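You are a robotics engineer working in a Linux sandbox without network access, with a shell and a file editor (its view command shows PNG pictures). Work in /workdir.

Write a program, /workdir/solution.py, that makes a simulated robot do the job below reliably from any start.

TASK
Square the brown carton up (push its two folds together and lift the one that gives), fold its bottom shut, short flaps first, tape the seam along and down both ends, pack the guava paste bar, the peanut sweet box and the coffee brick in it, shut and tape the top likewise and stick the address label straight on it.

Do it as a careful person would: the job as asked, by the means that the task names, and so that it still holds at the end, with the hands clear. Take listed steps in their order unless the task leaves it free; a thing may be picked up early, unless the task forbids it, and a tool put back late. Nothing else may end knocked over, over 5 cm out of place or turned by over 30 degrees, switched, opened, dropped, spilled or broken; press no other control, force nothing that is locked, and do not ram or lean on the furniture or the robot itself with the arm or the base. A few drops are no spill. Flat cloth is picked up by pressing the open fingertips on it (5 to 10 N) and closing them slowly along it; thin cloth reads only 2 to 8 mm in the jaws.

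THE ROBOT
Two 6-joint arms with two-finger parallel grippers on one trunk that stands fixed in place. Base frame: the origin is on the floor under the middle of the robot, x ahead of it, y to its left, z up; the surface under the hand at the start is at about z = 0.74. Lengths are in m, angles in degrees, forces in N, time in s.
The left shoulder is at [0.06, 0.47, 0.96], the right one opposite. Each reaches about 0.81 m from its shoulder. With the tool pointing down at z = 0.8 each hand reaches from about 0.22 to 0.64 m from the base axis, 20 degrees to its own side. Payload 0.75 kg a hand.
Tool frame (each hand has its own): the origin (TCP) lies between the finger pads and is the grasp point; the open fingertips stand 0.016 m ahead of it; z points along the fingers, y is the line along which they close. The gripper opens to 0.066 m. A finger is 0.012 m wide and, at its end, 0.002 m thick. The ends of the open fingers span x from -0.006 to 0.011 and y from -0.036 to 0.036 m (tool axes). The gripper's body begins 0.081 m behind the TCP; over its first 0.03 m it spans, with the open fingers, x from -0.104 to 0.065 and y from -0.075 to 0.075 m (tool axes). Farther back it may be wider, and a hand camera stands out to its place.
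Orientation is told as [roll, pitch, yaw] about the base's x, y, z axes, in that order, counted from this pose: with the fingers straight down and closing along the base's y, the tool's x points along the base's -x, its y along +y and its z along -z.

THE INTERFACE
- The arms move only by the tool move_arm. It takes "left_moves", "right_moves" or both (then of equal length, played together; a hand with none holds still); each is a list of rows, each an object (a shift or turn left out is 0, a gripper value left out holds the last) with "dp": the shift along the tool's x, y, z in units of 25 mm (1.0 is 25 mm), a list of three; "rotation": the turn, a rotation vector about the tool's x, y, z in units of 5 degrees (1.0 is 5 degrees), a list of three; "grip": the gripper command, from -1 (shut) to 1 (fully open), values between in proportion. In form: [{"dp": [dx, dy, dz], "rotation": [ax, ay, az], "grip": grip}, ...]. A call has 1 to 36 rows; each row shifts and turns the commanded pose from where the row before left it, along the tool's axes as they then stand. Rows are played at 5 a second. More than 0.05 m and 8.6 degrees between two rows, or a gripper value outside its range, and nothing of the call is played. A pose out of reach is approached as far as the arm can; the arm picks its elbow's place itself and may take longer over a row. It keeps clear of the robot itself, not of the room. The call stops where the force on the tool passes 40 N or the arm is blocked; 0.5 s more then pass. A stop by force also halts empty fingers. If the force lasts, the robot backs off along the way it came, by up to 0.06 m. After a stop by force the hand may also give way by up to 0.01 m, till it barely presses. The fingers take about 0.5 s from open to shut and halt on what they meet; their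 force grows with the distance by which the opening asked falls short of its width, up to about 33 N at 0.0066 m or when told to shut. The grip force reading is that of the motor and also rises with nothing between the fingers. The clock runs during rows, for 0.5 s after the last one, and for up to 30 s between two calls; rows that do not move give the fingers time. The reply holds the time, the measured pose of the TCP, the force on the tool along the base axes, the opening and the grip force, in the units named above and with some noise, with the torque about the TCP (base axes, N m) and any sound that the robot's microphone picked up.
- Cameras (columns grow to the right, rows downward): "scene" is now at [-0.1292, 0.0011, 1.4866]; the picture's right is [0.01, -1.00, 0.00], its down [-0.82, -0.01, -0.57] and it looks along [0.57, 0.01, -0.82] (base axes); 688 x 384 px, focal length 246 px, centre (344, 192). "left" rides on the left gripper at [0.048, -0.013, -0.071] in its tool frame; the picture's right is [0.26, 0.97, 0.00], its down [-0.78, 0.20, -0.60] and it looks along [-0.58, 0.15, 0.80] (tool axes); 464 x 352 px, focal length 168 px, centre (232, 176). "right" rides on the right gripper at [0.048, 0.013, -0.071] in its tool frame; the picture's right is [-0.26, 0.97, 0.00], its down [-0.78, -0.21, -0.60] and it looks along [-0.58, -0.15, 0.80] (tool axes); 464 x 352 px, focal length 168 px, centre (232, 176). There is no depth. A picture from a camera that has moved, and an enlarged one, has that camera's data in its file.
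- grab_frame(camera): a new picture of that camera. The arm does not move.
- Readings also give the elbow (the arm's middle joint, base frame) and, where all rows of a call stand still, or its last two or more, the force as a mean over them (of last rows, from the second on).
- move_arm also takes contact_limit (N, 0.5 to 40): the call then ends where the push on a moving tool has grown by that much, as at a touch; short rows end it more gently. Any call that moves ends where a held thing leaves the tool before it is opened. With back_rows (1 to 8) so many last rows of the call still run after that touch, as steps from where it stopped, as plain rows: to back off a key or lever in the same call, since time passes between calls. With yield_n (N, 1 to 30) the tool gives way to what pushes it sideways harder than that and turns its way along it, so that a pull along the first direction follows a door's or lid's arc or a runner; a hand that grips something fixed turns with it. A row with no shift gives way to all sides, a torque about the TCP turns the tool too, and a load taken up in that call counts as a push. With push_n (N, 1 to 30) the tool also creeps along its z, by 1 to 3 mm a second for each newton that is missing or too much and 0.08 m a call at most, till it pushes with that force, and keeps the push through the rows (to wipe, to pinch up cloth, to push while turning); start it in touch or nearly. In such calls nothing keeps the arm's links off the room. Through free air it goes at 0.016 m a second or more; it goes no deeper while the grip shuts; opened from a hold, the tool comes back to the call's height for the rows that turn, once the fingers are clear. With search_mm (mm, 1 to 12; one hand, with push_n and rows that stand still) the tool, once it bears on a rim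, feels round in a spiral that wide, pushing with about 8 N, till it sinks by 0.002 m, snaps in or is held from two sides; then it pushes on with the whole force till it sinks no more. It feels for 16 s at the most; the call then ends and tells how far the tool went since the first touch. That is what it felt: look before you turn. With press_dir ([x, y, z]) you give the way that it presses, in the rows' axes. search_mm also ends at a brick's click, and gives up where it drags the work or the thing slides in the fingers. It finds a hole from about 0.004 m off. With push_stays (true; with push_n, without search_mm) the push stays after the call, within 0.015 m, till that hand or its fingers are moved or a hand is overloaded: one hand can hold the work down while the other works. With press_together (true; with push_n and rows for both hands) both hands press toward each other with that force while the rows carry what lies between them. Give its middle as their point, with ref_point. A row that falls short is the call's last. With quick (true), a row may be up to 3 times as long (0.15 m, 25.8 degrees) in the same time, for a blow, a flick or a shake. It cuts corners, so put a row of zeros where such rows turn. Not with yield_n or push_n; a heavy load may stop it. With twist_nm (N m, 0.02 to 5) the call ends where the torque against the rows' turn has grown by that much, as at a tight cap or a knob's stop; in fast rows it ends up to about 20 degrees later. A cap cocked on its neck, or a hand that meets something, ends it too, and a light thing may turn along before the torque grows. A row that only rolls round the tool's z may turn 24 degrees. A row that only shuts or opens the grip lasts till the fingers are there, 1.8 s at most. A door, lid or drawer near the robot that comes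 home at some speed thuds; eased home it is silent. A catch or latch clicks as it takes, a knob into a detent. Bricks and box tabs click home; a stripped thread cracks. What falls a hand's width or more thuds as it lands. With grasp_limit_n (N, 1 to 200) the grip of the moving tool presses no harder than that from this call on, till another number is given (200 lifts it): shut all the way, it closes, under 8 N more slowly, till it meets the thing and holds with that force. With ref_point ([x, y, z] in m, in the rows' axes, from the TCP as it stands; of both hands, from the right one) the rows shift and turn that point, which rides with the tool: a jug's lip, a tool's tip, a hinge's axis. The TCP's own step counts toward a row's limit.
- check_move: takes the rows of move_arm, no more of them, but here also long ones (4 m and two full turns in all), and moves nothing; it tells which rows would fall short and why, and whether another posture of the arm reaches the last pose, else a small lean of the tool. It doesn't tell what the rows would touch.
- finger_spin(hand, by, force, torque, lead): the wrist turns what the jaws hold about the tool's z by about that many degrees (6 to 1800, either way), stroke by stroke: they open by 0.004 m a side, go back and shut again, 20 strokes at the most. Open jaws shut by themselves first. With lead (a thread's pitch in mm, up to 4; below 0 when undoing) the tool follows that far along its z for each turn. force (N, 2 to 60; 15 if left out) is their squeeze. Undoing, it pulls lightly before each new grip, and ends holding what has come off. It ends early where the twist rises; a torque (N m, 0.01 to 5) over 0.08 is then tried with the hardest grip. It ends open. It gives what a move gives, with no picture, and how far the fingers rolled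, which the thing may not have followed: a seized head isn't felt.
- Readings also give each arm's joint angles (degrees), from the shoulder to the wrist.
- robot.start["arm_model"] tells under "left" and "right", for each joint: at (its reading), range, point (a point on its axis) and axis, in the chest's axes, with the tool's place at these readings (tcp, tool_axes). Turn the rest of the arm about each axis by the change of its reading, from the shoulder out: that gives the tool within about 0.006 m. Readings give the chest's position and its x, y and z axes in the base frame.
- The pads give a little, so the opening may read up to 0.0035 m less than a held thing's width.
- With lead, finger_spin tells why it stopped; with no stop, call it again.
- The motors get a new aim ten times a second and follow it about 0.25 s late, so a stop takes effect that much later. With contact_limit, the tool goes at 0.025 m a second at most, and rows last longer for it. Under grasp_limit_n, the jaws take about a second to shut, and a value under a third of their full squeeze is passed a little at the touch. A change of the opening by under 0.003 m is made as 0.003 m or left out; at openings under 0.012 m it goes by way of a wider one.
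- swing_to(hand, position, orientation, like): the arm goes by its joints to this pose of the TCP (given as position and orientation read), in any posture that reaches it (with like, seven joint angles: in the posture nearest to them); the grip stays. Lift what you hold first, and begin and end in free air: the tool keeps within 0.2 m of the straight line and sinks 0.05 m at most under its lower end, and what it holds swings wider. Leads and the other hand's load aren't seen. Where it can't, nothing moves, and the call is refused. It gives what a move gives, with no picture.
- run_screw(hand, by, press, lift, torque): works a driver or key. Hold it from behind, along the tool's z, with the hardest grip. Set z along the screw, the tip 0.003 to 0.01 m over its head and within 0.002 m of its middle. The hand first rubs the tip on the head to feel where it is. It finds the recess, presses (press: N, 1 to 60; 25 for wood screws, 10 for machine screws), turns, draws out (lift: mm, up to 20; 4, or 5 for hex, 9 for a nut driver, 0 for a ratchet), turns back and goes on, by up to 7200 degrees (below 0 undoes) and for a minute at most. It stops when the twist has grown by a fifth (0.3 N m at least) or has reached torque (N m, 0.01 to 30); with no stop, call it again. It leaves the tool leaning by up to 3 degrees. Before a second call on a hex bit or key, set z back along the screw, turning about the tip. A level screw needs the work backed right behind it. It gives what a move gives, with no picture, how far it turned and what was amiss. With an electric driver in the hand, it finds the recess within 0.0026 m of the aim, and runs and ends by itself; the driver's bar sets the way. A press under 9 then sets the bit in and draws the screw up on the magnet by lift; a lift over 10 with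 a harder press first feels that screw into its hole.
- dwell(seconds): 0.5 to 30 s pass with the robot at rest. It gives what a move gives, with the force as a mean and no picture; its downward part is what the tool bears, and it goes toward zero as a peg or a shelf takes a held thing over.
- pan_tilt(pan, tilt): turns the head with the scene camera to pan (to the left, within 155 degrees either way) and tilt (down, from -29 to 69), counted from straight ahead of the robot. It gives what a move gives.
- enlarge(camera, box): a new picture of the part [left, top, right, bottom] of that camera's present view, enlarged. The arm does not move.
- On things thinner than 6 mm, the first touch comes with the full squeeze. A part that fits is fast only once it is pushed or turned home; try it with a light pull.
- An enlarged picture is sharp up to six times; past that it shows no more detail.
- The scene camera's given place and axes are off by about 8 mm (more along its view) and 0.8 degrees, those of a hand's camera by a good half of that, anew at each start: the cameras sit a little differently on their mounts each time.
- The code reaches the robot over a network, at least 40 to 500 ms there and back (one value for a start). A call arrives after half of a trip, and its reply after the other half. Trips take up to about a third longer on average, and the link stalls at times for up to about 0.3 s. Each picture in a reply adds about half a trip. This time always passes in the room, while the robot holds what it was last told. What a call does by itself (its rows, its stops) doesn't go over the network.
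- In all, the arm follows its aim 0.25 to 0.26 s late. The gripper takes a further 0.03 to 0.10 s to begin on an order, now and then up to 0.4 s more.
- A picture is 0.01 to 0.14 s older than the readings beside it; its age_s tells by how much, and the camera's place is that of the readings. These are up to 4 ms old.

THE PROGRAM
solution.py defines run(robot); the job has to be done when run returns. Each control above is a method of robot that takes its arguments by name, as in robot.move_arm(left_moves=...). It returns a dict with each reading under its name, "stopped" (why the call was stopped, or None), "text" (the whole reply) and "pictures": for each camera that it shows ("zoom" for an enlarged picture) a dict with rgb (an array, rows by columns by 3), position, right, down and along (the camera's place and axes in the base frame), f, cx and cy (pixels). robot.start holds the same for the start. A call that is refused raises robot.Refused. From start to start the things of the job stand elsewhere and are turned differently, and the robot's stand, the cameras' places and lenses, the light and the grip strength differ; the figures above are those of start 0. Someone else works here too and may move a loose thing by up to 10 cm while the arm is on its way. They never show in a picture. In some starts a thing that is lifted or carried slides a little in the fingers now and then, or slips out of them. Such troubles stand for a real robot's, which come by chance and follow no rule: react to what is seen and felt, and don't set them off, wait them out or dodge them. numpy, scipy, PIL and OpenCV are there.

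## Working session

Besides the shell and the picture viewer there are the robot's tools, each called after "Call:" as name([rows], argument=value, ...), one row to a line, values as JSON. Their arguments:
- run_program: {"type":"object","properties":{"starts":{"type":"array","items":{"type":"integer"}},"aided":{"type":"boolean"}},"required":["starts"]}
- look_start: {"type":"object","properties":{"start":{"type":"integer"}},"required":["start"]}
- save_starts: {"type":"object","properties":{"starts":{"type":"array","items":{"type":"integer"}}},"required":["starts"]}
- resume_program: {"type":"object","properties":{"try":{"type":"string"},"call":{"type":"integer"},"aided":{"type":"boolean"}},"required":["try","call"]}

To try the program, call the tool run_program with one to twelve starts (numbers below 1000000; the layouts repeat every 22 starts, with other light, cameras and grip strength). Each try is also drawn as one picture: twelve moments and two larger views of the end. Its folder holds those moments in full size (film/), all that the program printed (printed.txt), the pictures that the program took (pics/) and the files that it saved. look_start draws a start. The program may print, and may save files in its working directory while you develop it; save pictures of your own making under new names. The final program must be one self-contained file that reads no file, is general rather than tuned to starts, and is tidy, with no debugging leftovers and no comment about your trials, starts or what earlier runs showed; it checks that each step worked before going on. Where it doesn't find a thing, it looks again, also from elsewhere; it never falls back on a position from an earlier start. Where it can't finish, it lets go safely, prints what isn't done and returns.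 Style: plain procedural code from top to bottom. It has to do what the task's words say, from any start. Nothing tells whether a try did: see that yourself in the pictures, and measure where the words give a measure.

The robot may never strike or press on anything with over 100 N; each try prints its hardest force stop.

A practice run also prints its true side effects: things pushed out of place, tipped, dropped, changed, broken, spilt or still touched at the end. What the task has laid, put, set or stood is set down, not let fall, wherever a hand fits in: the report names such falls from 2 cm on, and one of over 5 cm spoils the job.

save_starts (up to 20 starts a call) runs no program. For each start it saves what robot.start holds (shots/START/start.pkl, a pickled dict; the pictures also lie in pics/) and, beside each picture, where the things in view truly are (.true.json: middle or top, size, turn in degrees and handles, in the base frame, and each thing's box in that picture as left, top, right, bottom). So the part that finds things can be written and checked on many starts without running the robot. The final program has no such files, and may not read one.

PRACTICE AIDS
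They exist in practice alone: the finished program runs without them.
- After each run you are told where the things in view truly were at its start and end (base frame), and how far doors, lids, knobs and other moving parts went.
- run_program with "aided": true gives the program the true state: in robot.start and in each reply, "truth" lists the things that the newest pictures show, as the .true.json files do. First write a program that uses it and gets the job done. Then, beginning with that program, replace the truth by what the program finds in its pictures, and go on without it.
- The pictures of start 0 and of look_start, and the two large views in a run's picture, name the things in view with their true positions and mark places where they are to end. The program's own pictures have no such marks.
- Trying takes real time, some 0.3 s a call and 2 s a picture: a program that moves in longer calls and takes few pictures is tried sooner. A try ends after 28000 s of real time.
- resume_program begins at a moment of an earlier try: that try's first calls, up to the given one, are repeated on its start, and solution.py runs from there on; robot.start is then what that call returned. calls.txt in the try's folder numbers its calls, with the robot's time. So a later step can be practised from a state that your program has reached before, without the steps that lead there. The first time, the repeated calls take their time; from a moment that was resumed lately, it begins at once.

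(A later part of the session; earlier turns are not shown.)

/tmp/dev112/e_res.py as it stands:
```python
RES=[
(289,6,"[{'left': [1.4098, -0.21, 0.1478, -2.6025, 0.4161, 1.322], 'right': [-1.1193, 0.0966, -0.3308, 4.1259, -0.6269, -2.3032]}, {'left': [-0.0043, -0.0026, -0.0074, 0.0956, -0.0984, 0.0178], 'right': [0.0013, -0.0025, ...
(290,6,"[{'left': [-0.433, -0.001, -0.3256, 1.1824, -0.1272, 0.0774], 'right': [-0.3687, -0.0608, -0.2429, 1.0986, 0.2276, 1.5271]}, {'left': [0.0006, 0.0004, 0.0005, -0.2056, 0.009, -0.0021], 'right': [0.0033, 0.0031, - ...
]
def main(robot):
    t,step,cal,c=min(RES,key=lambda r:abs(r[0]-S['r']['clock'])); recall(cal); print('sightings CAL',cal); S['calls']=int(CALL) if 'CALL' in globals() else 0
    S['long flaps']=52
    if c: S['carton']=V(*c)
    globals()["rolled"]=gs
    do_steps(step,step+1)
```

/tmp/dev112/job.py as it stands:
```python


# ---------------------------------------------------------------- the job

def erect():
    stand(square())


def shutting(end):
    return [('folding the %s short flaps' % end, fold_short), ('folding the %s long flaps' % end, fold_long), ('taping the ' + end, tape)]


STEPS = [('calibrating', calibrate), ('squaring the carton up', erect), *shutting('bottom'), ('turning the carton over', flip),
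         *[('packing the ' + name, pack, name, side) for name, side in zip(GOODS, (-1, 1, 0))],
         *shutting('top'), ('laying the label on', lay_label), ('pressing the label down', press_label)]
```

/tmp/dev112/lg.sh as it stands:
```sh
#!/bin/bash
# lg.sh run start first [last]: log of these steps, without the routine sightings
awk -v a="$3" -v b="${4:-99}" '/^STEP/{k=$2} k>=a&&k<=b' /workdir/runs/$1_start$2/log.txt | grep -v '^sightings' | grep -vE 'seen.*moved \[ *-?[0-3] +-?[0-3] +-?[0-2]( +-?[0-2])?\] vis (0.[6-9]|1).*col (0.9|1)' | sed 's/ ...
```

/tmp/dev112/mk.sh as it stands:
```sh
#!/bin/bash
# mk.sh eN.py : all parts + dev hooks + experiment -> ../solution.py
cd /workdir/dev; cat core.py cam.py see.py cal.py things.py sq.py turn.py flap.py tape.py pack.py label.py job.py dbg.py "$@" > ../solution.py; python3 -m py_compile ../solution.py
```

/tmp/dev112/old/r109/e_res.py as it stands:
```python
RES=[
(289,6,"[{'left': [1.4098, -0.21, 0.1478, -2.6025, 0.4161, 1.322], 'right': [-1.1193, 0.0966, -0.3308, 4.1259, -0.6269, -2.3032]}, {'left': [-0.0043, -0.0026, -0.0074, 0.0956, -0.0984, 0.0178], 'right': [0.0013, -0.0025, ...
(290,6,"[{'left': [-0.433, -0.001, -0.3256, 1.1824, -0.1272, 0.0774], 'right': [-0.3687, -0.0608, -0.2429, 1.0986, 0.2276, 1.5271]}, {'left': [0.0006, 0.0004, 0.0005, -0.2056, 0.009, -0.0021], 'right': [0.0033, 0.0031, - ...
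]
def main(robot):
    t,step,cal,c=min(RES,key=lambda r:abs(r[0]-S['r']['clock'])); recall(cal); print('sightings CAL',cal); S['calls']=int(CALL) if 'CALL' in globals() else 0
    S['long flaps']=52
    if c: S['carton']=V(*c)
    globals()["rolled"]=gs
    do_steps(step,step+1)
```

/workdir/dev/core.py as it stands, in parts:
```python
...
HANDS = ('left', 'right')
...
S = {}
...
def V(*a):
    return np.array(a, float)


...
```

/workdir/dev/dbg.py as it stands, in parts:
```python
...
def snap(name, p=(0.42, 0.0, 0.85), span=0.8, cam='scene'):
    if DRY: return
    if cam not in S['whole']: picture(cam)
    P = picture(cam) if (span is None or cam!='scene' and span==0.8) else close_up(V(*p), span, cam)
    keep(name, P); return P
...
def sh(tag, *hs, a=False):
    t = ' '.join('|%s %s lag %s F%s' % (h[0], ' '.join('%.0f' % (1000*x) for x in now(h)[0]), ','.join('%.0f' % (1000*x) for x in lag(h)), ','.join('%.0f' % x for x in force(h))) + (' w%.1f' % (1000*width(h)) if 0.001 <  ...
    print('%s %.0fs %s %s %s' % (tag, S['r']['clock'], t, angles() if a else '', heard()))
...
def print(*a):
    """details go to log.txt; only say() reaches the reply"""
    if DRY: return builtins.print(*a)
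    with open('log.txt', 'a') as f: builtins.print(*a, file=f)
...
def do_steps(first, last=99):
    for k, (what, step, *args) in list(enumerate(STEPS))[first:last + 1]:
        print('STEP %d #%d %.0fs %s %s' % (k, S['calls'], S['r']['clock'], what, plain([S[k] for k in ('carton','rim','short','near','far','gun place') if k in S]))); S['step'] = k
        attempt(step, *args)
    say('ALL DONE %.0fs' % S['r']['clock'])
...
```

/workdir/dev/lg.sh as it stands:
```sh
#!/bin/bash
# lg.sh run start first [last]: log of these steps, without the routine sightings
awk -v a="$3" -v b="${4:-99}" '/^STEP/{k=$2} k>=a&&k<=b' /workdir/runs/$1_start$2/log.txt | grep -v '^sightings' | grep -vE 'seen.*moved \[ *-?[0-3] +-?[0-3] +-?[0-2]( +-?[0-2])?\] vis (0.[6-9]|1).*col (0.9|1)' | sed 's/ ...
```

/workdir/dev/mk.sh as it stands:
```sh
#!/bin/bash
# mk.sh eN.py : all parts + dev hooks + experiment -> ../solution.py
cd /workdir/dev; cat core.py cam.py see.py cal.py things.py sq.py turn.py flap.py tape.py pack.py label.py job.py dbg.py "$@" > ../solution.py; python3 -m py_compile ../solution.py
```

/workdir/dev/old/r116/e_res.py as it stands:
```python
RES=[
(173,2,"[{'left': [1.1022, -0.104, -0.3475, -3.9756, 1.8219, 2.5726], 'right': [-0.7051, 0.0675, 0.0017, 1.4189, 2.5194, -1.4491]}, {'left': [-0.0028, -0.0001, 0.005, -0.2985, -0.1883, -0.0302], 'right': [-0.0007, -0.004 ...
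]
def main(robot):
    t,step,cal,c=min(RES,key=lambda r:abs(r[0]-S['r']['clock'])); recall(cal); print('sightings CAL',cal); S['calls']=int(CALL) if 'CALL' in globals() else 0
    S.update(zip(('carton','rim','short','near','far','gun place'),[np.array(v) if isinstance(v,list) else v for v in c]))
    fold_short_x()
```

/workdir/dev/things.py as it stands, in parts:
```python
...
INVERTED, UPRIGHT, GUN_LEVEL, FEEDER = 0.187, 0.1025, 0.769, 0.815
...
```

```bash
cd /workdir/dev; cat turn.py; cat job.py; cat dbg.py; cat x3.py
```

```text
# ---------------------------------------------------------------- standing the carton up, moving it and turning it over

SQUARE_ON, TAPING, LABELLING = V(0.42, 0.0, 0), V(0.41, -0.04, 63), V(0.44, -0.04, 68)


def tip_up(x):
    """Take the lying carton between level hands and stand it on its top flaps."""
    def hands(t, gap, reach=0.1235):
        pitch, yaw = 90 * t, x[2] * (1 - t)
        a, v = np.radians(pitch), along(yaw + 90)
        middle = c + t * (MIDDLE - c) + (0.136 * np.sin(a) + 0.0885 * np.cos(a) + gap) * Z
        point, up = middle + rot(v, pitch) @ (0.04 * Z) + 0.0022 * (x[3] - 90) * v, -rot(v, pitch - 45) @ Z
        return {h: tip(point + SIDE[h] * reach * v, frame(-SIDE[h] * v, np.cross(-SIDE[h] * v, up))) for h in HANDS}
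    def clamped(*way, **options):
        move(**{h: [hands(*w)[h] for w in way] for h in HANDS}, push_n=10, press_together=True,
             push={h: -10 * SIDE[h] * along(x[2] * (1 - way[-1][0]) + 90) for h in HANDS}, **options); sh('clamp',*HANDS,a=True)
        require(0.26 < np.linalg.norm(now('left')[0] - now('right')[0]) < 0.295, 'the carton is not between the hands')
    c = V(*x[:2], TABLE)
    for h in HANDS:
        swing(h, hands(0, 0.17, 0.22)[h], V(0, 0, 0, SIDE[h] * 80, 0, 0))
    move(**hands(0, 0.03, 0.165), grips=both(0.8))
    stays(tube, x, 0.8, trust=400)
    move(**hands(0, 0, 0.145), speed=0.05, hold=1)
    learn(*HANDS)
    move(**hands(0, 0, 0.128), speed=0.04, hold=1)
    clamped((0, 0), speed=0.005, hold=8)
    clamped((0, 0.025), speed=0.04)
    clamped(*[(k / 6, 0.025) for k in range(1, 7)], speed=0.06, turn=25); snap('stand')
    clamped((1, -0.002), speed=0.03, hold=2)
    for h in HANDS:
        settle(h, -10 * SIDE[h] * Y)
    move(**{h: back(now(h), 0.015) for h in HANDS}, push=both(0 * Z), speed=0.02)
    move(**hands(1, 0.1, 0.26))
    S.update(carton=SQUARE_ON, rim=INVERTED, short=0, near=0, far=0)


def stand():
    if 'carton' not in S:
        tip_up(square())
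    find_carton()


def cage(x, diagonal, out):
    """Both hands' open jaws round opposite corners of the carton; on diagonal 1 the left hand has the farther one."""
    poses = {}
    for h in HANDS:
        n, e = diagonal * SIDE[h] * along(x[2]), SIDE[h] * along(x[2] + 90)
        tilt, ease = (56, 0.2) if diagonal == SIDE[h] else (46, 0.3)
        azimuth = heading(-n - e) + 18 * diagonal - ease * x[2]
        corner, across = V(*x[:2], TABLE + 0.082) + (0.0885 + out) * n + (0.1235 + out) * e, along(azimuth + 90)
        poses[h] = poke(corner - 0.033 * (abs(across @ n) * n + abs(across @ e) * e), azimuth, tilt)
    return poses


def drawn_back(poses, d):
    return {h: back(pose, d) for h, pose in poses.items()}


def stands_at(goal):
    m, yaw = find_carton()
    return np.linalg.norm((goal - m)[:2]) < 0.018 and abs(goal[2] - yaw) < 6


def carry(goal):
    """Slide and turn the standing carton to the goal, unless it is there. Returns its middle and turn."""
    def spare(diagonal):
        return min(margin(h, pose) for d in (0, 0.1) for h, pose in drawn_back(cage(start, diagonal, 0.01), d).items())
    for _ in range(5):
        if stands_at(goal):
            return carton_place()
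        start = S['carton']
        diagonal = 1 if spare(1) > min(spare(-1), -3) else -1
        end = goal if diagonal > 0 else V(0.405, 0, 6)
        for h, pose in drawn_back(cage(start, diagonal, 0.01), 0.1).items():
            swing(h, pose)
        move(**drawn_back(cage(start, diagonal, 0.01), 0.06), grips=both(1))
        carton_stays()
        move(**cage(start, diagonal, 0.01), speed=0.05)
        learn(*HANDS)
        move(**{h: [cage(x, diagonal, 0.004)[h] for x in np.linspace(start, end, 7)] for h in HANDS}, speed=0.06, hold=1)
        S['carton'] = end
        arrive(*HANDS); sh('carried',*HANDS,a=True)
        move(**drawn_back(cage(end, diagonal, 0.01), 0.04))
        withdraw()
    raise Trouble('the carton does not go where it should')


def flip():
    """Turn the taped carton over about its diagonal, with open jaws wedged on two opposite corners."""
    def hands(middle, height, diagonal, turn, slant, out=0.0):
        poses = {}
        for h, roll in (('left', turn - 18), ('right', 180 - turn)):
            R = aim(diagonal + 90 * (1 + SIDE[h]), 90, roll) @ rot(Y, slant * np.sign(np.cos(np.radians(roll))))
            poses[h] = tip(middle + height * Z + SIDE[h] * (0.1226 + out) * along(diagonal), R)
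        return poses
    def carried(*way, **options):
        move(**{h: [hands(*w)[h] for w in way] for h in HANDS}, push={h: -8.5 * SIDE[h] * along(way[-1][2]) for h in HANDS}, **options); sh('flip',*HANDS,a=True)
        require(abs((lag('left') - lag('right')) @ along(way[-1][2])) < 0.04, 'the carton is not between the hands')
    m, yaw = carry(TAPING)
    ready = hands(m, 0.105, yaw + 60, 0, 38, 0.012)
    for h, near in (('left', np.zeros(6)), ('right', V(0, 0, 0, 55, 0, 60))):
        swing(h, back(ready[h], 0.13), near)
    move(**drawn_back(ready, 0.05), grips=both(1), speed=0.1)
    carton_stays()
    move(**ready, speed=0.04)
    learn(*HANDS)
    move(**hands(m, 0.105, yaw + 60, 0, 38, 0.003), speed=0.03)
    carried((m, 0.105, yaw + 60, 0, 38), hold=8); snap('caged')
    carried((m, 0.14, yaw + 60, 0, 34), speed=0.04)
    carried((MIDDLE, 0.2, 112, 0, 0), speed=0.06, turn=25)
    carried(*[(MIDDLE, 0.2, 112, a, 0) for a in range(30, 181, 30)], turn=30); snap('flipped')
    carried((MIDDLE, 0.12, 120, 180, 34), speed=0.06, turn=25)
    carried((MIDDLE, 0.08, 120, 180, 38), speed=0.03, hold=2)
    move(**hands(MIDDLE, 0.08, 120, 180, 38, 0.012), push=both(0 * Z), speed=0.01)
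    withdraw()
    S.update(carton=SQUARE_ON, rim=UPRIGHT, short=0, near=0, far=0)
    find_carton()


# ---------------------------------------------------------------- the job

def shutting(end):
    return [('folding the %s short flaps' % end, fold_short), ('folding the %s long flaps' % end, fold_long), ('taping the ' + end, tape)]


STEPS = [('calibrating', calibrate), ('squaring the carton up', square), ('standing it on end', stand),
         *shutting('bottom'), ('turning the carton over', flip),
         *[('packing the ' + name, pack, name, side) for name, side in zip(GOODS, (-1, 1, 0))],
         *shutting('top'), ('laying the label on', lay_label), ('pressing the label down', press_label)]


def let_go():
    """Put back whatever the hands still hold, and take them out of the way."""
    for needed, action, *args in ((holds_ware(), put_back, 'left'), ('right' in S['taken'], put_back, 'right'),
                                  (holds_gun(), lay_gun), (True, withdraw)):
        if needed:
            with suppress(Trouble, S['robot'].Refused):
                action(*args)


def run(robot):
    begin(robot)
    for k, (what, step, *args) in enumerate(STEPS):
        try:
            attempt(step, *args)
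        except (Trouble, robot.Refused) as trouble:
            let_go()
            print('Stopped, because %s. Not done: %s.' % (trouble, ', '.join(name for name, *_ in STEPS[k:])))
            return
    print('The carton is packed, taped and labelled.')
import json
np.set_printoptions(precision=4, suppress=True, linewidth=200)
T = {}
HEARD=[]
def heard():
    h=','.join(HEARD); HEARD.clear(); return h and 'HEARD '+h
def note(r):
    S['calls'] = S.get('calls', -1) + 1
    if r.get('heard'): HEARD.append(r['heard'])
    for t in r.get('truth', []): T[t['name'].replace('brown carton ', '')] = dict(t, at=S['r']['clock'])
DRY=False
def expect(f):
    if not f(): raise SystemExit('expect')
def said(why):
    if 'reach' in why: print([(k,v) for k,v in S['r'].items() if 'reach' in k])
    print('  stop:', re.sub(r'stopped in |the force on the tool |; the commanded.*| by as much as was asked|\(the readings.*?\)', '', why))
def check_reach(h, pose, q):
    if margin(h, pose, q) < -3 and S.get('warned') != S['r']['clock']: print('  !reach', h, pose[0], q.round()); S['warned'] = S['r']['clock']
def tell(*a): print('  ',*[np.round(x,3) if isinstance(x,(np.ndarray,tuple)) else x for x in a])
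def snap(name, p=(0.42, 0.0, 0.85), span=0.8, cam='scene'):
    if DRY: return
    if cam not in S['whole']: picture(cam)
    P = picture(cam) if (span is None or cam!='scene' and span==0.8) else close_up(V(*p), span, cam)
    keep(name, P); return P
def preset(k):
    """calibration of start 4 or 5, for resumed experiments"""
    o,m=CAL[k]
    for h in HANDS: S['offset'][h]=V(*o[h]); adopt(h)
    for c in m: S['mount'][c]=V(*m[c])
    for c in m: picture(c)
CAL={4: ({'left': [0.9154, -0.2947, 0.1355, -1.8893, 1.3519, -1.3371], 'right': [-1.4699, -0.3031, -0.0953, 4.6031, 1.4582, 2.4503]}, {'left': [-0.0002, 0.0022, 0.0013, 0.2342, 0.349, -0.196], 'right': [0.0002, 0.0013, -0.0007, 0.2928, 0.0021, -0.0226], 'scene': [-0.0048, 0.0002, 0.019, 0.4811, -0.6196, -0.0441]}), 5: ({'left': [1.4463, -0.2844, 0.251, -2.6118, 0.3499, 1.3432], 'right': [-1.1647, 0.1252, -0.3412, 4.1278, -0.6461, -2.4669]}, {'left': [-0.0045, -0.0026, -0.007, 0.1322, -0.0987, 0.0588], 'right': [0.0012, -0.0038, -0.0025, 0.2167, -0.1618, -0.024], 'scene': [0.0064, -0.0045, -0.0021, 0.257, -0.6133, -0.7371]})}
def plain(v):
    if isinstance(v, dict): return {k: plain(x) for k, x in v.items()}
    if isinstance(v, (list, tuple)): return [plain(x) for x in v]
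    return v.tolist() if isinstance(v, (np.ndarray, np.generic)) else v
def keep(name, P, **extra):
    if DRY: return
    S['n'] = S.get('n', 0) + 1
    cv2.imwrite('s%02d_%s.png' % (S['n'], name), P['rgb'][..., ::-1])
    json.dump(plain({k: v for k, v in P.items() if k not in ('rgb','maps')} | {'truth': T, 'extra': extra, 'cal': [S['offset'],S['mount']], 'r': {k: v for k, v in S['r'].items() if k.startswith(('left', 'right', 'clock'))}}), open('s%02d_%s.json' % (S['n'], name), 'w'))
def sh(tag, *hs, a=False):
    t = ' '.join('|%s %s lag %s F%s' % (h[0], ' '.join('%.0f' % (1000*x) for x in now(h)[0]), ','.join('%.0f' % (1000*x) for x in lag(h)), ','.join('%.0f' % x for x in force(h))) + (' w%.1f' % (1000*width(h)) if 0.001 < width(h) < 0.064 else '') for h in hs)
    print('%s %.0fs %s %s %s' % (tag, S['r']['clock'], t, angles() if a else '', heard()))
def angles():
    if not T: return ''
    return ' '.join('%s=%.0f' % (''.join(w[0] for w in k.split()), t['now']) for k, t in sorted(T.items(), key=lambda kv: kv[0].split()[::-1]) if 'now' in t and t['at'] == S['r']['clock'] and abs(t['now']) > 2.5 and abs(t['now']-90) > 1.1 and k not in ('back wall','right wall')) + ''.join(' %s%s %s' % (k[:2], [round(1000*x) for x in T[k].get('top', T[k].get('centre'))], T[k].get('yaw','')) for k in ([k for k in ('inside','brown carton','back wall') if k in T and T[k]['at'] == S['r']['clock']][:1]))

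import builtins, traceback
def print(*a):
    """details go to log.txt; only say() reaches the reply"""
    if DRY: return builtins.print(*a)
    with open('log.txt', 'a') as f: builtins.print(*a, file=f)
def say(*a):
    print(*a)
    if not DRY: builtins.print(*a)
def seen(P, shape, guess, x, camera, visible, coloured, spilt, trust=0):
    parts = shape(*x); name = parts[-1][0].replace(' ','') + str(len(parts)); im = P['rgb'].copy()
    print('   %s %s %s %s moved %s vis %.2f col %.2f spilt %.2f' % ('seen stays' if trust else 'seen', name, camera, np.round(x * (1000, 1000, 1, 1)[:len(x)]).astype(int), np.round((x - guess) * (1000, 1000, 1, 1)[:len(x)]).astype(int), visible, coloured, spilt))
    if coloured < 0.9 or visible < 0.5 or trust and camera in HANDS:
        keep(('poor_' if coloured < 0.9 or visible < 0.5 else 'stays_') + name, P, guess=guess, x=x, outline=[[c, p] for c, p in parts])
def where(e):
    return ' '.join('%s:%d' % (f.name, f.lineno) for f in traceback.extract_tb(e.__traceback__) if f.name not in ('attempt', 'play', 'move', 'go', 'require', 'run', 'main', 'do_steps'))
def failed(step, trouble):
    say('TROUBLE #%d %.0fs %s | %s' % (S['calls'], S['r']['clock'], str(trouble)[:150], where(trouble))); sh('at', *HANDS); snap('trouble')
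    S['troubles'] = S.get('troubles', 0) + 1
    if S['troubles'] >= GIVE_UP and 'moved while' not in str(trouble): raise SystemExit('trouble')
GIVE_UP = 12
def calibrated(sightings):
    print('sightings', len(sightings), 'CAL', plain([{k: v.round(4) for k, v in S[n].items()} for n in ('offset', 'mount')]))
def fitted(pictures, parts):
    if DRY: return
    for P in pictures:
        im=P['rgb'].copy()
        for m in paint(P, parts).values(): cv2.drawContours(im, cv2.findContours(m, cv2.RETR_LIST, cv2.CHAIN_APPROX_NONE)[0], -1, (0, 255, 0), 1)
        keep('fit', {**P, 'rgb': im})
def rolled(w, m, yaw, rim, h=None):
    if DRY: return
    B = np.stack([along(yaw + 90), along(yaw), Z], 1); p, R = now('right'); f = lambda v: ','.join('%.0f' % x for x in v)
    print('   roll %.0f,%.0f,%.0f at %s F %s w%.1f %s' % (1000 * w[0], 1000 * w[1], w[2], f(1000 * (p + R @ S['gun'][0] - m - (rim + 0.002) * Z) @ B), f(force('right') @ B), 1000 * width('right'), heard()))
def do_steps(first, last=99):
    for k, (what, step, *args) in list(enumerate(STEPS))[first:last + 1]:
        print('STEP %d #%d %.0fs %s %s' % (k, S['calls'], S['r']['clock'], what, plain([S[k] for k in ('carton','rim','short','near','far','gun place') if k in S]))); S['step'] = k
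        attempt(step, *args)
    say('ALL DONE %.0fs' % S['r']['clock'])
def recall(run):
    """calibration from an earlier run's log, for resumed experiments"""
    CAL['x'] = eval(run); preset('x')
def run(robot):
    begin(robot)
    try: main(robot)
    except BaseException as e:
        say('ABORT step', S.get('step'), repr(e), '' if isinstance(e, SystemExit) else where(e))
def gun_truth():
    for cam in ('scene','right','left'):
        take(S['robot'].grab_frame(camera=cam)); t=T.get('red tape gun')
        if t and t['at']==S['r']['clock']: break
    else: print('  gun unseen')
    c=V(*t['centre'])
    if t['tilt']<2: return c, rot(Z,t['yaw'])
    G0=now('right')[1]@S['gun'][1]
    def res(v):
        G=Rot.from_rotvec(v).as_matrix()@G0
        return np.r_[(G@V(-0.0954,-0.0173,0)-(V(*t['handles'][0])-c))/0.001,(np.degrees(np.arccos(G[2,2]))-t['tilt'])/0.5,(np.degrees(v)@G0[:,0])/0.3]
    return c, Rot.from_rotvec(least_squares(res,np.zeros(3)).x).as_matrix()@G0
def box_now():
    t=T['brown carton']; ts=[T[k] for k in ('left wall','right wall','back wall') if k in T]
    if T['left wall']['at']==T.get('right wall',{'at':0})['at']>t['at']:
        a=[T[k] for k in ('left wall','right wall')]; m=(V(*a[0]['centre'])+V(*a[1]['centre']))/2; return V(m[0],m[1],TABLE), wrap(heading(V(*a[0]['centre'])-m)-90-45,180)+45
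    o=max(ts,key=lambda v:v['at']); yaw=wrap(t['yaw']+90-45,180)+45; c=V(*t['centre']); n=along(yaw)*np.sign((V(*o['centre'])-c)@along(yaw))
    return V(*(c+0.0867*n)[:2],TABLE), yaw
def gs(w,m,yaw,rim,h0=None):
    r0=S['r']; gs1(w,m,yaw,rim); S['r']={**S['r'],'heard':r0.get('heard','')}
def gs1(w,m,yaw,rim):
    """true roller in the box's axes; twist of the gun in the grip about its own handle, pivot and roller axes"""
    h=heard(); c,G=gun_truth(); mt,yt=box_now(); B=np.stack([along(yaw+90),along(yaw),Z],1); p,R=now('right'); f=lambda v:','.join('%.0f'%x for x in v)
    r=(c+G@ROLLER-mt-(rim+0.002)*Z)@np.stack([along(yt+90),along(yt),Z],1)
    print('   roll %.0f,%.0f,%.0f fk %s true %s psi%.0f axis %s twist %s F %s w%.1f box %s %s'%(1000*w[0],1000*w[1],w[2],f(1000*(p+R@S['gun'][0]-m-(rim+0.002)*Z)@B),f(1000*r),np.degrees(np.arctan2(-G[:,0]@B[:,0],-G[2,0])),f(np.degrees(V(G[:,2]@along(yt+90),G[2,2]))),f(rotvec(S['gun'][1].T@R.T@G)),f(force('right')@B),1000*width('right'),f([*(1000*(mt-m)@B)[:2],yt-yaw]),h))
def views(tag,m,yaw,rim):
    if DRY: return
    c,G=gun_truth(); box=box_now(); p,R=now('right'); ex=dict(gun=[c,G],box=box,seen=[m,yaw],hand=[p,R],held=S['gun'],rim=rim)
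    keep(tag+'_scene',close_up(m+(rim+0.04)*Z-0.06*along(yaw+90),0.5),**ex)
    for h in HANDS: keep(tag+'_'+h,picture(h),**ex)
_move=move
def move(*a,**k):
    _move(*a,**k)
    if S.get('film'): sh('m',*HANDS,a=True); snap('m',V(0.38,-0.05,0.87),0.5); snap('r',span=None,cam='right'); sh(' ',a=True)
_wait=wait
def wait(s):
    _wait(s)
    if s==5: S['film']=True; snap('m',V(0.38,-0.05,0.87),0.5); snap('r',span=None,cam='right')
```

```bash
cd /workdir/dev; cat things.py; cat see.py; ls ../runs | tail -20; W=200 ./lg.sh 128 50 0 | head -120
```

```text
# ---------------------------------------------------------------- the things' shapes

GOODS = {'guava paste bar': ('red', V(0.11, 0.055, 0.038), 3.0), 'peanut sweet box': ('orange', V(0.125, 0.056, 0.038), 1.6),
         'coffee brick': ('green', V(0.13, 0.057, 0.042), 2.0)}
GUN = [('orange', drum(0.0355, 0.011, 0.052, -0.024, 0.024)), ('red', drum(0.0355, 0.011, 0.036, 0.026)),
       ('red', block((-0.153, -0.0268, -0.014), (-0.025, -0.0078, 0.014)))]
BAND = [('amber', np.r_[drum(0.1415, -0.0505, 0.0125, -0.024, 0.024), drum(0.087, 0.015, 0, -0.024, 0.024)])]
LABEL = [('white', block((-0.057, -0.038, 0), (0.057, 0.038, 0)))]
INVERTED, UPRIGHT, GUN_LEVEL, FEEDER = 0.187, 0.1025, 0.769, 0.815


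def flat_on(parts, z):
    """A shape for fit(): the parts, lying level at the height z."""
    return lambda x, y, yaw: placed(parts, V(x, y, z), rot(Z, yaw))


def ware(name):
    colour, size, _ = GOODS[name]
    return flat_on([(colour, block(-size / 2, size / 2))], TABLE + size[2] / 2)


def tube(x, y, yaw, angle=2):
    """The carton lying on its front wall, whose middle is at x, y, with the side walls raised by the angle."""
    up = 0.17 * rot(X, -max(angle, 2)) @ -Y
    ring = [V(0, e, z) + k * up for e in (-0.1225, 0.1225) for k in (0, 1) for z in (0.001, 0.007)]
    return placed([('brown', V(*[p + u * X for p in ring for u in (-0.135, 0.135)]))], V(x, y, TABLE), rot(Z, yaw))


def carton(rim, short, near, far):
    """The standing carton, with its short flaps and its near and far long flap bent in by these angles."""
    parts = []
    for s, long in ((-1, near), (1, far)):
        parts.append(block((-0.082, -0.002, 0), (0.082, 0.002, 0.085)) @ rot(X, s * short).T + V(0, s * 0.1215, rim - 0.003))
        parts.append(block((-0.002, -0.118, 0), (0.002, 0.118, 0.085)) @ rot(Y, -s * long).T + V(s * 0.0865, 0, rim))
    parts.append(block((-0.0885, -0.1235, 0), (0.0885, 0.1235, rim)))
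    return flat_on([('brown', points) for points in parts], TABLE)


def confirm(shape, guess, span, camera='scene', trust=0.0):
    """The figures of a thing that should be near the guess, from an enlarged picture; None if it isn't there."""
    colour, points = shape(*guess)[-1]
    P = close_up(points.mean(0), span, camera)
    x = fit([P], shape, guess, V(0.008, 0.008, 4, 8)[:len(guess)], trust)
    visible, coloured, spilt = shares([P], shape(*x)); seen(P, shape, guess, x, camera, visible, coloured, spilt, trust)
    least = {'brown': 0.86 if trust else 0.92, 'not blue': 0.9}.get(colour, 0.77)
    return x if visible > 0.4 and coloured > least and (spilt < 0.4 or colour != 'brown') else None


def find(what, shape, turns, side, span):
    """Look for a thing on the table: with the head, and with the hands from several places if the head fails or has misled them."""
    spots = [(x, s * y) for x, y in ((0.36, 0.35), (0.46, 0.45), (0.34, 0.2), (0.3, 0.55)) for s in ([side] if side else (1, -1))]
    region = (0.26, 0 if side > 0 else -0.65), (0.85, 0 if side < 0 else 0.65)
    for spot in spots + [None] if S.pop('misled', False) else [None, None] + spots:
        camera = 'scene'
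        if spot:
            camera = HANDS[spot[1] < 0]
            swing(camera, (V(*spot, 1.08), DOWN))
            wait(0.5)
        for guess in search(picture(camera), shape, [np.atleast_1d(turn) for turn in turns], region):
            x = confirm(shape, guess, span, camera)
            x = x if x is None else confirm(shape, x, span, camera)
            if x is not None and within(x, region):
                return x
        withdraw()
    raise Trouble('the %s is nowhere to be seen' % what)


def find_ware(name):
    return find(name, ware(name), range(0, 180, 15), 1, 0.4)


def find_gun():
    return find('tape gun', flat_on(GUN, GUN_LEVEL), range(-180, 180, 10), -1, 0.7)


def standing(x, y, yaw, shut=0):
    """The standing carton, as far as it has been folded, or with its long flaps as far in as `shut`."""
    return carton(S['rim'], S['short'], max(S['near'], shut), max(S['far'], shut))(x, y, yaw)


def carton_place():
    return V(*S['carton'][:2], TABLE), S['carton'][2]


def find_carton():
    """The middle and turn of the standing carton."""
    x = confirm(standing, S['carton'], 0.8)
    if x is None:
        x = find('carton', standing, [(S['carton'][2] + turn, shut) for turn in range(-45, 46, 15) for shut in (0, 52, 90)], 0, 0.8)
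        if x[3] > 35:
            S['near'] = S['far'] = max(S['far'], min(x[3], 90))
    S['carton'] = x[:3]
    return carton_place()


def stays(shape, x, span, camera='scene', trust=40):
    """Make sure, with the hands close to a thing, that it has not been moved. Returns where it is seen."""
    again = confirm(shape, x, span, camera, trust)
    if again is None and camera in HANDS:
        again = confirm(lambda *y: [('not blue', points) for _, points in shape(*y)], x, span, camera, trust)
    if again is None or np.linalg.norm((again - x)[:2]) > 0.015 or abs(again[2] - x[2]) > 6:
        S['misled'] = camera in HANDS
        raise Trouble('something was moved while the hand was on its way')
    return again


def carton_stays():
    stays(standing, S['carton'], 0.8, trust=400)


# ---------------------------------------------------------------- finding things

def colours(P):
    """For each colour of interest, a map that is 1 where it shows, -1 where it does not, and 0 where it may be hidden."""
    hue, sat, val = cv2.split(cv2.cvtColor(cv2.GaussianBlur(P['rgb'].astype('f') / 255, (0, 0), 0.8), cv2.COLOR_RGB2HSV))
    warm, red, green, blue = (hue > 17) & (hue < 50), (hue < 10) | (hue > 335), (hue > 60) & (hue < 175), (hue > 185) & (hue < 270)
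    shows = {'brown': warm & (sat > 0.3) & (sat <= 0.7), 'orange': warm & (sat > 0.7), 'amber': warm & (sat > 0.4),
             'white': (sat < np.where(blue, 0.12, 0.24)) & (val > 0.55), 'red': red & (sat > 0.45), 'green': green & (sat > 0.3),
             'not blue': ~blue & (sat > 0.15)}
    hidden = (val < 0.09) | (val < 0.45) & ((sat * val < 0.05) | ~blue & (sat < 0.3))
    result = {name: np.where(cv2.morphologyEx(mask.astype(np.uint8), cv2.MORPH_CLOSE, np.ones((7, 7))), 1.0, -1.0) for name, mask in shows.items()}
    result['brown'][shows['orange'] | shows['red'] | shows['green'] | shows['white']] = 0
    for name, tint in (('red', red | (hue > 290) | shows['brown']), ('orange', warm & (val > 0.75)), ('green', green | shows['brown']), ('not blue', sat < 0.15)):
        result[name][(result[name] < 0) & (tint | shows['white'])] = 0
    return {name: (values * ~hidden).astype('f') for name, values in result.items()}


def block(low, high):
    return V(*[(x, y, z) for x in (low[0], high[0]) for y in (low[1], high[1]) for z in (low[2], high[2])])


def drum(x, y, radius, *heights):
    return V(*[V(x, y, z) + radius * along(a) for z in heights for a in range(0, 360, 12)])


def placed(parts, p, R):
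    return [(colour, p + points @ R.T) for colour, points in parts]


def paint(P, parts):
    """Where each colour of a thing should show. Its parts are convex, and later ones cover earlier ones."""
    canvas, names = np.zeros(P['rgb'].shape[:2], np.uint8), sorted({colour for colour, _ in parts})
    for colour, points in parts:
        outline = cv2.convexHull(np.clip(16 * project(P, points), -1e5, 1e5).astype(np.int32))
        cv2.fillConvexPoly(canvas, outline, 1 + names.index(colour), shift=4)
    return {colour: cv2.inRange(canvas, 1 + k, 1 + k) for k, colour in enumerate(names)}


def maps(P):
    if 'maps' not in P:
        P['maps'] = colours(P)
    return P['maps']


def support(P, parts):
    """Pixels that bear a thing out, less those that speak against it."""
    return sum(cv2.mean(maps(P)[colour], mask)[0] * cv2.countNonZero(mask) for colour, mask in paint(P, parts).items())


def shares(pictures, parts):
    """How much of a thing is in sight, how much of that has the thing's colour, and how much of what lies round it."""
    inside, around = [], []
    for P in pictures:
        for colour, mask in paint(P, parts).items():
            inside.append(maps(P)[colour][mask > 0])
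            around.append(maps(P)[colour][cv2.dilate(mask, np.ones((25, 25))) > cv2.dilate(mask, np.ones((9, 9)))])
    inside, around = np.concatenate(inside), np.concatenate(around)
    return np.count_nonzero(inside) / (len(inside) + 1), *(np.sum(v > 0) / (np.count_nonzero(v) + 1) for v in (inside, around))


def fit(pictures, shape, guess, steps, trust=0.0):
    """The figures with which a shape covers its colours best; `trust` holds them to the guess."""
    def misfit(x):
        return trust * x @ x - sum(support(P, shape(*(guess + x * steps))) for P in pictures)
    x = np.zeros(len(steps))
    for size in (1, -0.4, 0.15):
        simplex = x + size * np.eye(len(x) + 1, len(x), -1)
        x = minimize(misfit, x, method='Nelder-Mead', options={'initial_simplex': simplex, 'xatol': 0.01, 'fatol': 5}).x
    return guess + x * steps


def within(p, region):
    return np.all(region[0] < p[:2]) and np.all(p[:2] < region[1])


def search(P, shape, turns, region):
    """The best of these turns and the best place for a thing, trying each patch of its colour in that region of the table."""
    colour = shape(0, 0, *turns[0])[-1][0]
    _, _, stats, patches = cv2.connectedComponentsWithStats((maps(P)[colour] > 0).astype(np.uint8))
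    guesses = []
    for turn in turns:
        middle = shape(0, 0, *turn)[-1][1].mean(0)
        guesses += [V(*(p - middle)[:2], *turn) for p in land(P, patches[1:][stats[1:, 4] > 40], middle) if within(p, region)]
    return guesses and [max(guesses, key=lambda g: support(P, shape(*g)))]
122_start42
122_start43
122_start5
122_start8
124_start42
125_start41
125_start43
125_start44
125_start45
125_start46
125_start47
125_start48
125_start49
125_start50
125_start51
125_start52
125_start53
126_start45
127_start50
128_start50
STEP 11 #0 573s folding the top long flaps [[0.4285824580242615, 0.0030584090680043966, -2.618346237510886], 0.102500001, 80, 0, 0, [0.49156766357889586, -0.2739681455027844, -12.928684778994725]]
carried 590s |l 341 81 832 lag -0,-1,-1 F-6,13,3 |r 479 -166 832 lag -5,6,1 F6,-9,1 ltf=78 rtf=77 br[452, 35, 792] -30.0 
fold12 f4 611s |l 455 45 926 lag -6,-3,-2 F-4,9,3 |r 371 -119 921 lag 0,2,3 F-9,-11,2 btf=8 ftf=8 ltf=78 rtf=77 br[446, 44, 792] -30.0 
fold22 f6 612s |l 462 44 924 lag -19,-13,-3 F-2,12,3 |r 376 -111 918 lag 1,4,3 F-14,-17,6 btf=11 ftf=11 ltf=78 rtf=77 br[450, 49, 792] -31.0 
fold22 f10 613s |l 462 44 924 lag -19,-13,-3 F1,13,2 |r 377 -110 918 lag 1,4,3 F-14,-20,6 btf=12 ftf=11 ltf=78 rtf=77 br[450, 49, 792] -31.0 
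fold22 f14 614s |l 462 44 924 lag -19,-13,-3 F1,16,4 |r 377 -110 918 lag 1,3,3 F-13,-20,7 btf=12 ftf=11 ltf=78 rtf=77 br[451, 49, 792] -31.0 
 stop: row 2 (left hand): the arm was blocked (hand on something outside)
TROUBLE #28 616s a move was cut short (stopped in row 2 (left hand): the arm was blocked (hand on something outside)) | fold_long:1118 <genexpr>:1118 folds:1102
at 616s |l 468 48 925 lag 0,0,0 F3,0,-0 |r 376 -110 917 lag 0,0,0 F-1,-3,1 
 seen brown5 scene [416 -22 58] moved [ 7 16 -3] vis 0.90 col 0.97 spilt 0.05
carried 640s |l 494 130 828 lag -5,-6,3 F4,5,-3 |r 351 -123 833 lag 1,1,-1 F0,-7,1 ltf=77 rtf=77 br[504, 17, 792] -82.0 
 seen brown5 scene [425 2 6] moved [5 2 6] vis 0.95 col 0.99 spilt 0.05
carried 665s |l 491 127 831 lag -2,-3,-0 F-6,7,4 |r 352 -123 833 lag -0,1,-1 F0,-2,0 ltf=77 rtf=77 br[502, 14, 792] -83.0 
 seen brown5 scene [425 2 6] moved [5 2 6] vis 0.95 col 0.99 spilt 0.05
carried 688s |l 489 126 827 lag 0,-2,4 F10,0,-4 |r 352 -124 833 lag 0,1,-1 F1,-1,-2 ltf=77 rtf=77 br[502, 14, 792] -83.0 
 seen brown5 scene [425 2 6] moved [5 2 6] vis 0.95 col 0.99 spilt 0.05
carried 711s |l 490 126 830 lag -1,-2,1 F-3,4,2 |r 352 -124 833 lag 0,1,0 F4,1,-5 ltf=77 rtf=77 br[502, 14, 792] -83.0 
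 seen brown5 scene [424 2 6] moved [4 2 6] vis 0.95 col 0.99 spilt 0.05
carried 734s |l 491 126 830 lag -2,-2,1 F2,3,1 |r 351 -124 832 lag 1,1,1 F5,1,-6 ltf=77 rtf=77 br[502, 13, 792] -83.0 
TROUBLE #120 744s the carton does not go where it should | fold_long:1109 start_long:1065 carry:986
at 744s |l 386 528 1097 lag 0,-0,2 F5,2,2 |r 386 -528 1097 lag -0,0,2 F-6,1,-5 
 seen brown5 scene [425 1 6] moved [5 1 6] vis 0.95 col 0.99 spilt 0.05
carried 760s |l 338 79 833 lag 2,1,-2 F-4,10,3 |r 479 -163 831 lag -5,4,2 F7,-6,0 ltf=77 rtf=77 br[444, 39, 792] -28.0 
fold12 f4 780s |l 447 42 924 lag -3,-0,-0 F-3,7,2 |r 375 -124 922 lag -2,3,1 F-9,-11,3 btf=11 ftf=8 ltf=77 rtf=77 br[439, 41, 792] -27.0 
fold22 f5 781s |l 456 44 922 lag -18,-14,-1 F-0,12,3 |r 384 -119 916 lag -5,10,5 F-14,-19,3 btf=11 ftf=10 ltf=78 rtf=77 br[443, 48, 792] -26.0 
fold22 f9 782s |l 458 44 922 lag -19,-13,-1 F1,14,3 |r 384 -119 916 lag -6,9,5 F-13,-20,4 btf=11 ftf=11 ltf=78 rtf=77 br[443, 49, 792] -27.0 
fold22 f13 783s |l 458 43 922 lag -19,-13,-2 F-1,19,4 |r 384 -119 916 lag -6,9,5 F-13,-20,6 btf=12 ftf=11 ltf=78 rtf=77 br[444, 49, 792] -27.0 
 stop: row 2 (left hand): the arm was blocked (hand on something outside)
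TROUBLE #149 785s a move was cut short (stopped in row 2 (left hand): the arm was blocked (hand on something outside)) | fold_long:1118 <genexpr>:1118 folds:1102
at 785s |l 464 47 923 lag 0,0,0 F2,1,0 |r 385 -119 916 lag 0,0,0 F-0,-2,-0 
 seen brown5 scene [416 -26 63] moved [ 8 14 0] vis 0.87 col 0.96 spilt 0.05
carried 810s |l 491 127 829 lag -2,-3,2 F0,6,-0 |r 353 -125 835 lag -1,3,-2 F-1,-9,3 ltf=78 rtf=77 br[508, 16, 792] -82.0 
 seen brown5 scene [429 2 6] moved [9 2 6] vis 0.95 col 0.99 spilt 0.07
carried 834s |l 491 126 830 lag -2,-2,1 F-2,4,3 |r 353 -124 834 lag -1,1,-1 F1,-2,-1 ltf=78 rtf=77 br[506, 14, 792] -83.0 
 seen brown5 scene [429 2 6] moved [9 2 6] vis 0.95 col 0.99 spilt 0.06
carried 856s |l 488 126 827 lag 1,-2,3 F-6,5,-0 |r 353 -124 834 lag -1,2,-1 F-1,-5,1 ltf=78 rtf=77 br[506, 14, 792] -83.0 
 seen brown5 scene [429 2 6] moved [9 2 6] vis 0.95 col 0.99 spilt 0.06
carried 880s |l 490 126 829 lag -1,-2,2 F-2,4,2 |r 351 -124 833 lag 1,2,0 F-4,-8,0 ltf=78 rtf=77 br[506, 14, 792] -83.0 
 seen brown5 scene [429 2 6] moved [9 2 6] vis 0.95 col 0.99 spilt 0.06
carried 901s |l 489 126 830 lag -0,-2,0 F-9,5,3 |r 353 -123 834 lag -2,1,-1 F4,1,-4 ltf=77 rtf=77 br[506, 14, 792] -83.0 
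TROUBLE #238 910s the carton does not go where it should | fold_long:1109 start_long:1065 carry:986
at 910s |l 386 528 1097 lag -0,-1,1 F5,-0,2 |r 387 -527 1097 lag -1,-0,2 F-7,1,-5 
 seen brown5 scene [428 1 6] moved [8 1 6] vis 0.95 col 0.99 spilt 0.06
carried 926s |l 344 83 833 lag -4,-3,-2 F2,6,0 |r 477 -164 831 lag -3,4,2 F-0,-9,2 ltf=77 rtf=77 br[450, 39, 792] -30.0 
 seen brown5 scene [404 -38 64] moved [-6 2 1] vis 0.86 col 0.96 spilt 0.03
fold12 f4 946s |l 442 44 924 lag -1,-1,-0 F-5,9,2 |r 370 -122 924 lag -0,2,0 F-10,-10,2 btf=11 ftf=9 ltf=77 rtf=77 br[436, 42, 792] -26.0 
fold22 f5 947s |l 451 46 921 lag -16,-13,-0 F-3,13,3 |r 378 -117 918 lag -3,9,3 F-13,-19,4 btf=11 ftf=11 ltf=78 rtf=77 br[440, 49, 792] -27.0 
fold22 f9 948s |l 452 46 921 lag -17,-13,-0 F-2,15,2 |r 379 -117 918 lag -4,9,3 F-12,-20,4 btf=11 ftf=11 ltf=78 rtf=77 br[440, 50, 792] -27.0 
fold22 f13 949s |l 452 45 920 lag -17,-13,1 F1,19,5 |r 379 -117 917 lag -4,9,4 F-13,-21,5 btf=12 ftf=11 ltf=78 rtf=77 br[440, 50, 792] -27.0 
 stop: row 2 (left hand): the arm was blocked (hand on something outside)
TROUBLE #267 951s a move was cut short (stopped in row 2 (left hand): the arm was blocked (hand on something outside)) | fold_long:1118 <genexpr>:1118 folds:1102
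at 951s |l 458 49 921 lag 0,0,0 F3,1,1 |r 380 -117 917 lag 0,0,0 F-0,-4,1 
 seen brown5 scene [409 -29 63] moved [ 5 9 -1] vis 0.87 col 0.96 spilt 0.04
carried 976s |l 493 129 829 lag -4,-5,2 F3,8,1 |r 350 -122 835 lag 2,-1,-2 F-2,-7,5 ltf=77 rtf=77 br[512, 17, 792] -83.0 
 seen brown5 scene [435 4 6] moved [15 4 6] vis 0.95 col 0.99 spilt 0.08
carried 1000s |l 491 126 830 lag -2,-2,1 F-3,5,2 |r 351 -124 833 lag 1,1,-0 F1,0,-3 ltf=77 rtf=77 br[512, 14, 792] -84.0 
 seen brown5 scene [435 3 6] moved [15 3 6] vis 0.95 col 0.99 spilt 0.09
pinch 1022s |l 343 90 853 lag -2,-2,-1 F-2,2,8 w4.7 |r 361 -101 852 lag -1,1,0 F-4,-3,8 w5.0 btf=8 ltf=100 rtf=103 br[517, 15, 792] -84.0 
leant 1026s |l 357 91 856 lag -8,-2,-8 F-4,3,17 w2.5 |r 374 -99 856 lag -7,1,-8 F-6,-6,14 w2.5 btf=53 ltf=109 rtf=109 br[518, 15, 792] -84.0 
eased 1035s |l 347 89 862 lag -2,-1,-7 F-4,1,1 w13.2 |r 366 -99 862 lag -2,0,-7 F-0,0,1 w13.2 btf=26 ltf=88 rtf=88 br[521, 15, 792] -84.0 
up 1037s |l 349 94 864 lag 2,0,5 F1,-3,-9 w13.8 |r 371 -102 868 lag 0,-1,0 F0,0,-5 w13.5 btf=26 ltf=84 rtf=84 br[522, 16, 792] -85.0 
out 1038s |l 353 118 877 lag 3,-2,7 F8,-6,-11 w33.0 |r 381 -123 884 lag -1,-2,-0 F5,5,-5 w33.5 btf=23 ltf=85 rtf=84 br[524, 29, 792] -90.0 
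started 1040s btf=15 ltf=84 rtf=80 br[514, 110, 791] -90.0 
 seen brown5 scene [ 818 -120 -135] moved [ 383 -122 -141] vis 0.19 col 0.89 spilt 0.39
 seen brown5 scene [375 304 -8 2] moved [-22 -14 2 2] vis 0.94 col 0.97 spilt 0.03
carried 1067s |l 341 80 831 lag -0,-0,-0 F-5,8,4 |r 476 -161 834 lag -2,1,-2 F-9,-3,2 btf=9 ltf=75 rtf=76 in[408, -31, 748] -24.0 HEARD thud
 seen brown5 scene [416 -34 65] moved [6 6 2] vis 0.87 col 0.95 spilt 0.08
fold12 f4 1086s |l 468 62 926 lag -18,-14,-2 F-3,13,1 |r 394 -104 915 lag -2,6,3 F-14,-18,3 btf=10 ftf=10 ltf=75 rtf=76 in[413, -10, 748] -28.0 
fold12 f8 1087s |l 469 61 926 lag -19,-13,-2 F-2,14,4 |r 395 -104 914 lag -3,6,4 F-13,-19,4 btf=10 ftf=10 ltf=75 rtf=76 in[413, -10, 748] -28.0 
fold12 f12 1088s |l 470 61 927 lag -20,-12,-4 F6,15,4 |r 395 -104 913 lag -3,6,5 F-12,-20,3 btf=10 ftf=10 ltf=76 rtf=76 in[413, -10, 748] -28.0 
 stop: row 2 (left hand): the arm was blocked (hand on something outside)
ABORT step 11 Trouble('a move was cut short (stopped in row 2 (left hand): the arm was blocked (hand on something outside))') fold_long:1118 <genexpr>:1118 folds:1102
```

```bash
cd /workdir/dev; grep -n -E "10(2[0-9]|3[0-9]|40)\.[0-9]" ../runs/128_start50/calls.txt | cut -c1-200; cat x2.py | head -30; cat e_res.py | cut -c1-300; cat cam.py
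```

```text
715:715 1021.9 s move_arm
716:716 1024.0 s move_arm
717:717 1025.6 s move_arm
718:718 1031.2 s dwell
719:719 1033.3 s move_arm
720:720 1035.3 s move_arm
721:721 1036.8 s move_arm
722:722 1038.4 s move_arm
723:723 1040.0 s move_arm
def fold_short_x():
    def hands(angle, lift=0.0):
        a = np.radians(angle)
        e, z = 0.122 - 0.048 * np.sin(a) + 0.005 * np.cos(a), rim - 0.003 + 0.048 * np.cos(a) + 0.005 * np.sin(a) + lift
        return {h: poke(m + SIDE[h] * e * t + z * Z, yaw - SIDE[h] * 90, np.interp(angle, (0, 90, 135), (55, 38, 29))) for h in HANDS}
    def way(*angles):
        return {h: [hands(a)[h] for a in angles] for h in HANDS}
    (m, yaw), rim = carry(SQUARE_ON), S['rim']
    t = along(yaw + 90)
    for h, pose in hands(-40, 0.03).items():
        swing(h, back(pose, 0.08))
    move(**hands(-40, 0.03), grips=both(-1), grasp_limit_n=200)
    stays(standing, S['carton'], 0.8)
    move(**hands(-18), speed=0.05)
    learn(*HANDS)
    move(**way(0, 15, 30, 45), speed=0.06, push={h: -3 * SIDE[h] * t - 2 * Z for h in HANDS}); sh('45',*HANDS,a=True)
    move(**way(60, 75, 90, 105), speed=0.06, push=both(-5 * Z)); sh('105',*HANDS,a=True)
    move(**way(120, 138), speed=0.05, push={h: 4 * SIDE[h] * t - 5 * Z for h in HANDS}); sh('138',*HANDS,a=True); print(re.sub('truth.*','',S['r']['text'],flags=re.S)[:1800]); print(list(S['r'])); print(S['q'], S['cmd'], told('right'))
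    for k in range(3):
        move(**S['goal'], hold=5); sh('hold',*HANDS,a=True)
    snap('in',m+0.18*Z,0.45)
    for a in (120,100,80):
        move(**way(a), speed=0.08, push=both(0*Z)); sh('back%d'%a,*HANDS,a=True); snap('b%d'%a,m+0.18*Z,0.45)
    for k in range(3):
        move(**drawn_back(S['goal'], 0.025)); sh('shorts',a=True)
    withdraw()
RES=[
(573,11,"[{'left': [-0.9021, -0.1665, -0.4192, 0.9409, -1.7649, -1.1401], 'right': [-0.4732, 0.029, -0.2688, -0.199, 0.0931, -3.253]}, {'left': [-0.002, 0.0006, 0.0011, -0.0021, -0.0201, -0.0347], 'right': [-0.002, -0.0005, -0.0012, 0.2794, 0.2243, 0.1037], 'scene': [0.0074, 0.0046, -0.0083, -0.0296
]
def main(robot):
    t,step,cal,c=min(RES,key=lambda r:abs(r[0]-S['r']['clock'])); recall(cal); print('sightings CAL',cal); S['calls']=int(CALL) if 'CALL' in globals() else 0
    S.update(zip(('carton','rim','short','near','far','gun place'),[np.array(v) if isinstance(v,list) else v for v in c]))
    S['rim']=UPRIGHT+1e-9; do_steps(11,11)


# ---------------------------------------------------------------- cameras

def posed(P, offset, mount):
    """The picture with its camera's true place and axes, given the joints' offsets and the cameras' seats on their mounts."""
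    camera, q, eye, C = P['told']
    eye, C = eye + C @ mount[camera][:3], C @ turned(mount[camera][3:])
    if camera in HANDS:
        (p, R), (true_p, true_R) = forward(camera, q), forward(camera, q + offset[camera])
        eye, C = true_p + true_R @ R.T @ (eye - p), true_R @ R.T @ C
    return {**P, 'eye': eye, 'C': C}


def view(P, camera):
    q = read_joints(camera) - S['offset'][camera] if camera in HANDS else None
    return posed({'rgb': np.ascontiguousarray(P['rgb']), 'f': P['f'], 'middle': V(P['cx'], P['cy']) - 0.5,
                  'told': (camera, q, V(*P['position']), np.stack([P['right'], P['down'], P['along']], 1))}, S['offset'], S['mount'])


def project(P, points):
    d = (points - P['eye']) @ P['C']
    return P['middle'] + P['f'] * d[..., :2] / np.maximum(d[..., 2:], 0.01)


def rays(P, pixels):
    return np.insert((pixels - P['middle']) / P['f'], 2, 1, axis=-1) @ P['C'].T


def land(P, pixels, point, normal=Z):
    """Where the rays through some pixels meet a plane."""
    d = rays(P, pixels)
    return P['eye'] + d * ((point - P['eye']) @ normal / (d @ normal))[..., None]


def sample(P, values, points):
    """The values that a map of the picture has along rows of points."""
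    return cv2.remap(values, project(P, points).astype('f'), None, cv2.INTER_LINEAR)


def picture(camera):
    P = view(take(S['robot'].grab_frame(camera=camera))['pictures'][camera], camera)
    S['whole'][camera] = P, now(camera) if camera in HANDS else None
    return P


def close_up(point, span, camera='scene'):
    """An enlarged picture of what lies round a point, about `span` metres wide."""
    P, pose = S['whole'][camera]
    if camera in HANDS:
        p, R = now(camera)
        point = pose[0] + pose[1] @ R.T @ (point - p)
    size = V(*P['rgb'].shape[1::-1])
    half = size / 2 * min(1, P['f'] * span / np.linalg.norm(point - P['eye']) / size[0])
    c = np.clip(project(P, point), half, size - half)
    return view(take(S['robot'].enlarge(camera=camera, box=[*map(float, c - half), *map(float, c + half)]))['pictures']['zoom'], camera)
```

```bash
cd /workdir/dev; python3 - <<'P'
s=open('e_res.py').read()
s=s.replace("    S['rim']=UPRIGHT+1e-9; do_steps(11,11)","""    sh('at',*HANDS,a=True); snap('a',V(0.37,0.09,0.89),0.28); snap('l',span=None,cam='left'); snap('r',span=None,cam='right'); snap('lr',V(0.36,0.11,0.89),0.25,cam='right'); snap('ll',V(0.365,0.11,0.89),0.2,cam='left'); print(S['r']['text'][:1500])""")
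open('e52.py','w').write(s)
P
./mk.sh e52.py
```

```text
(no output)
```

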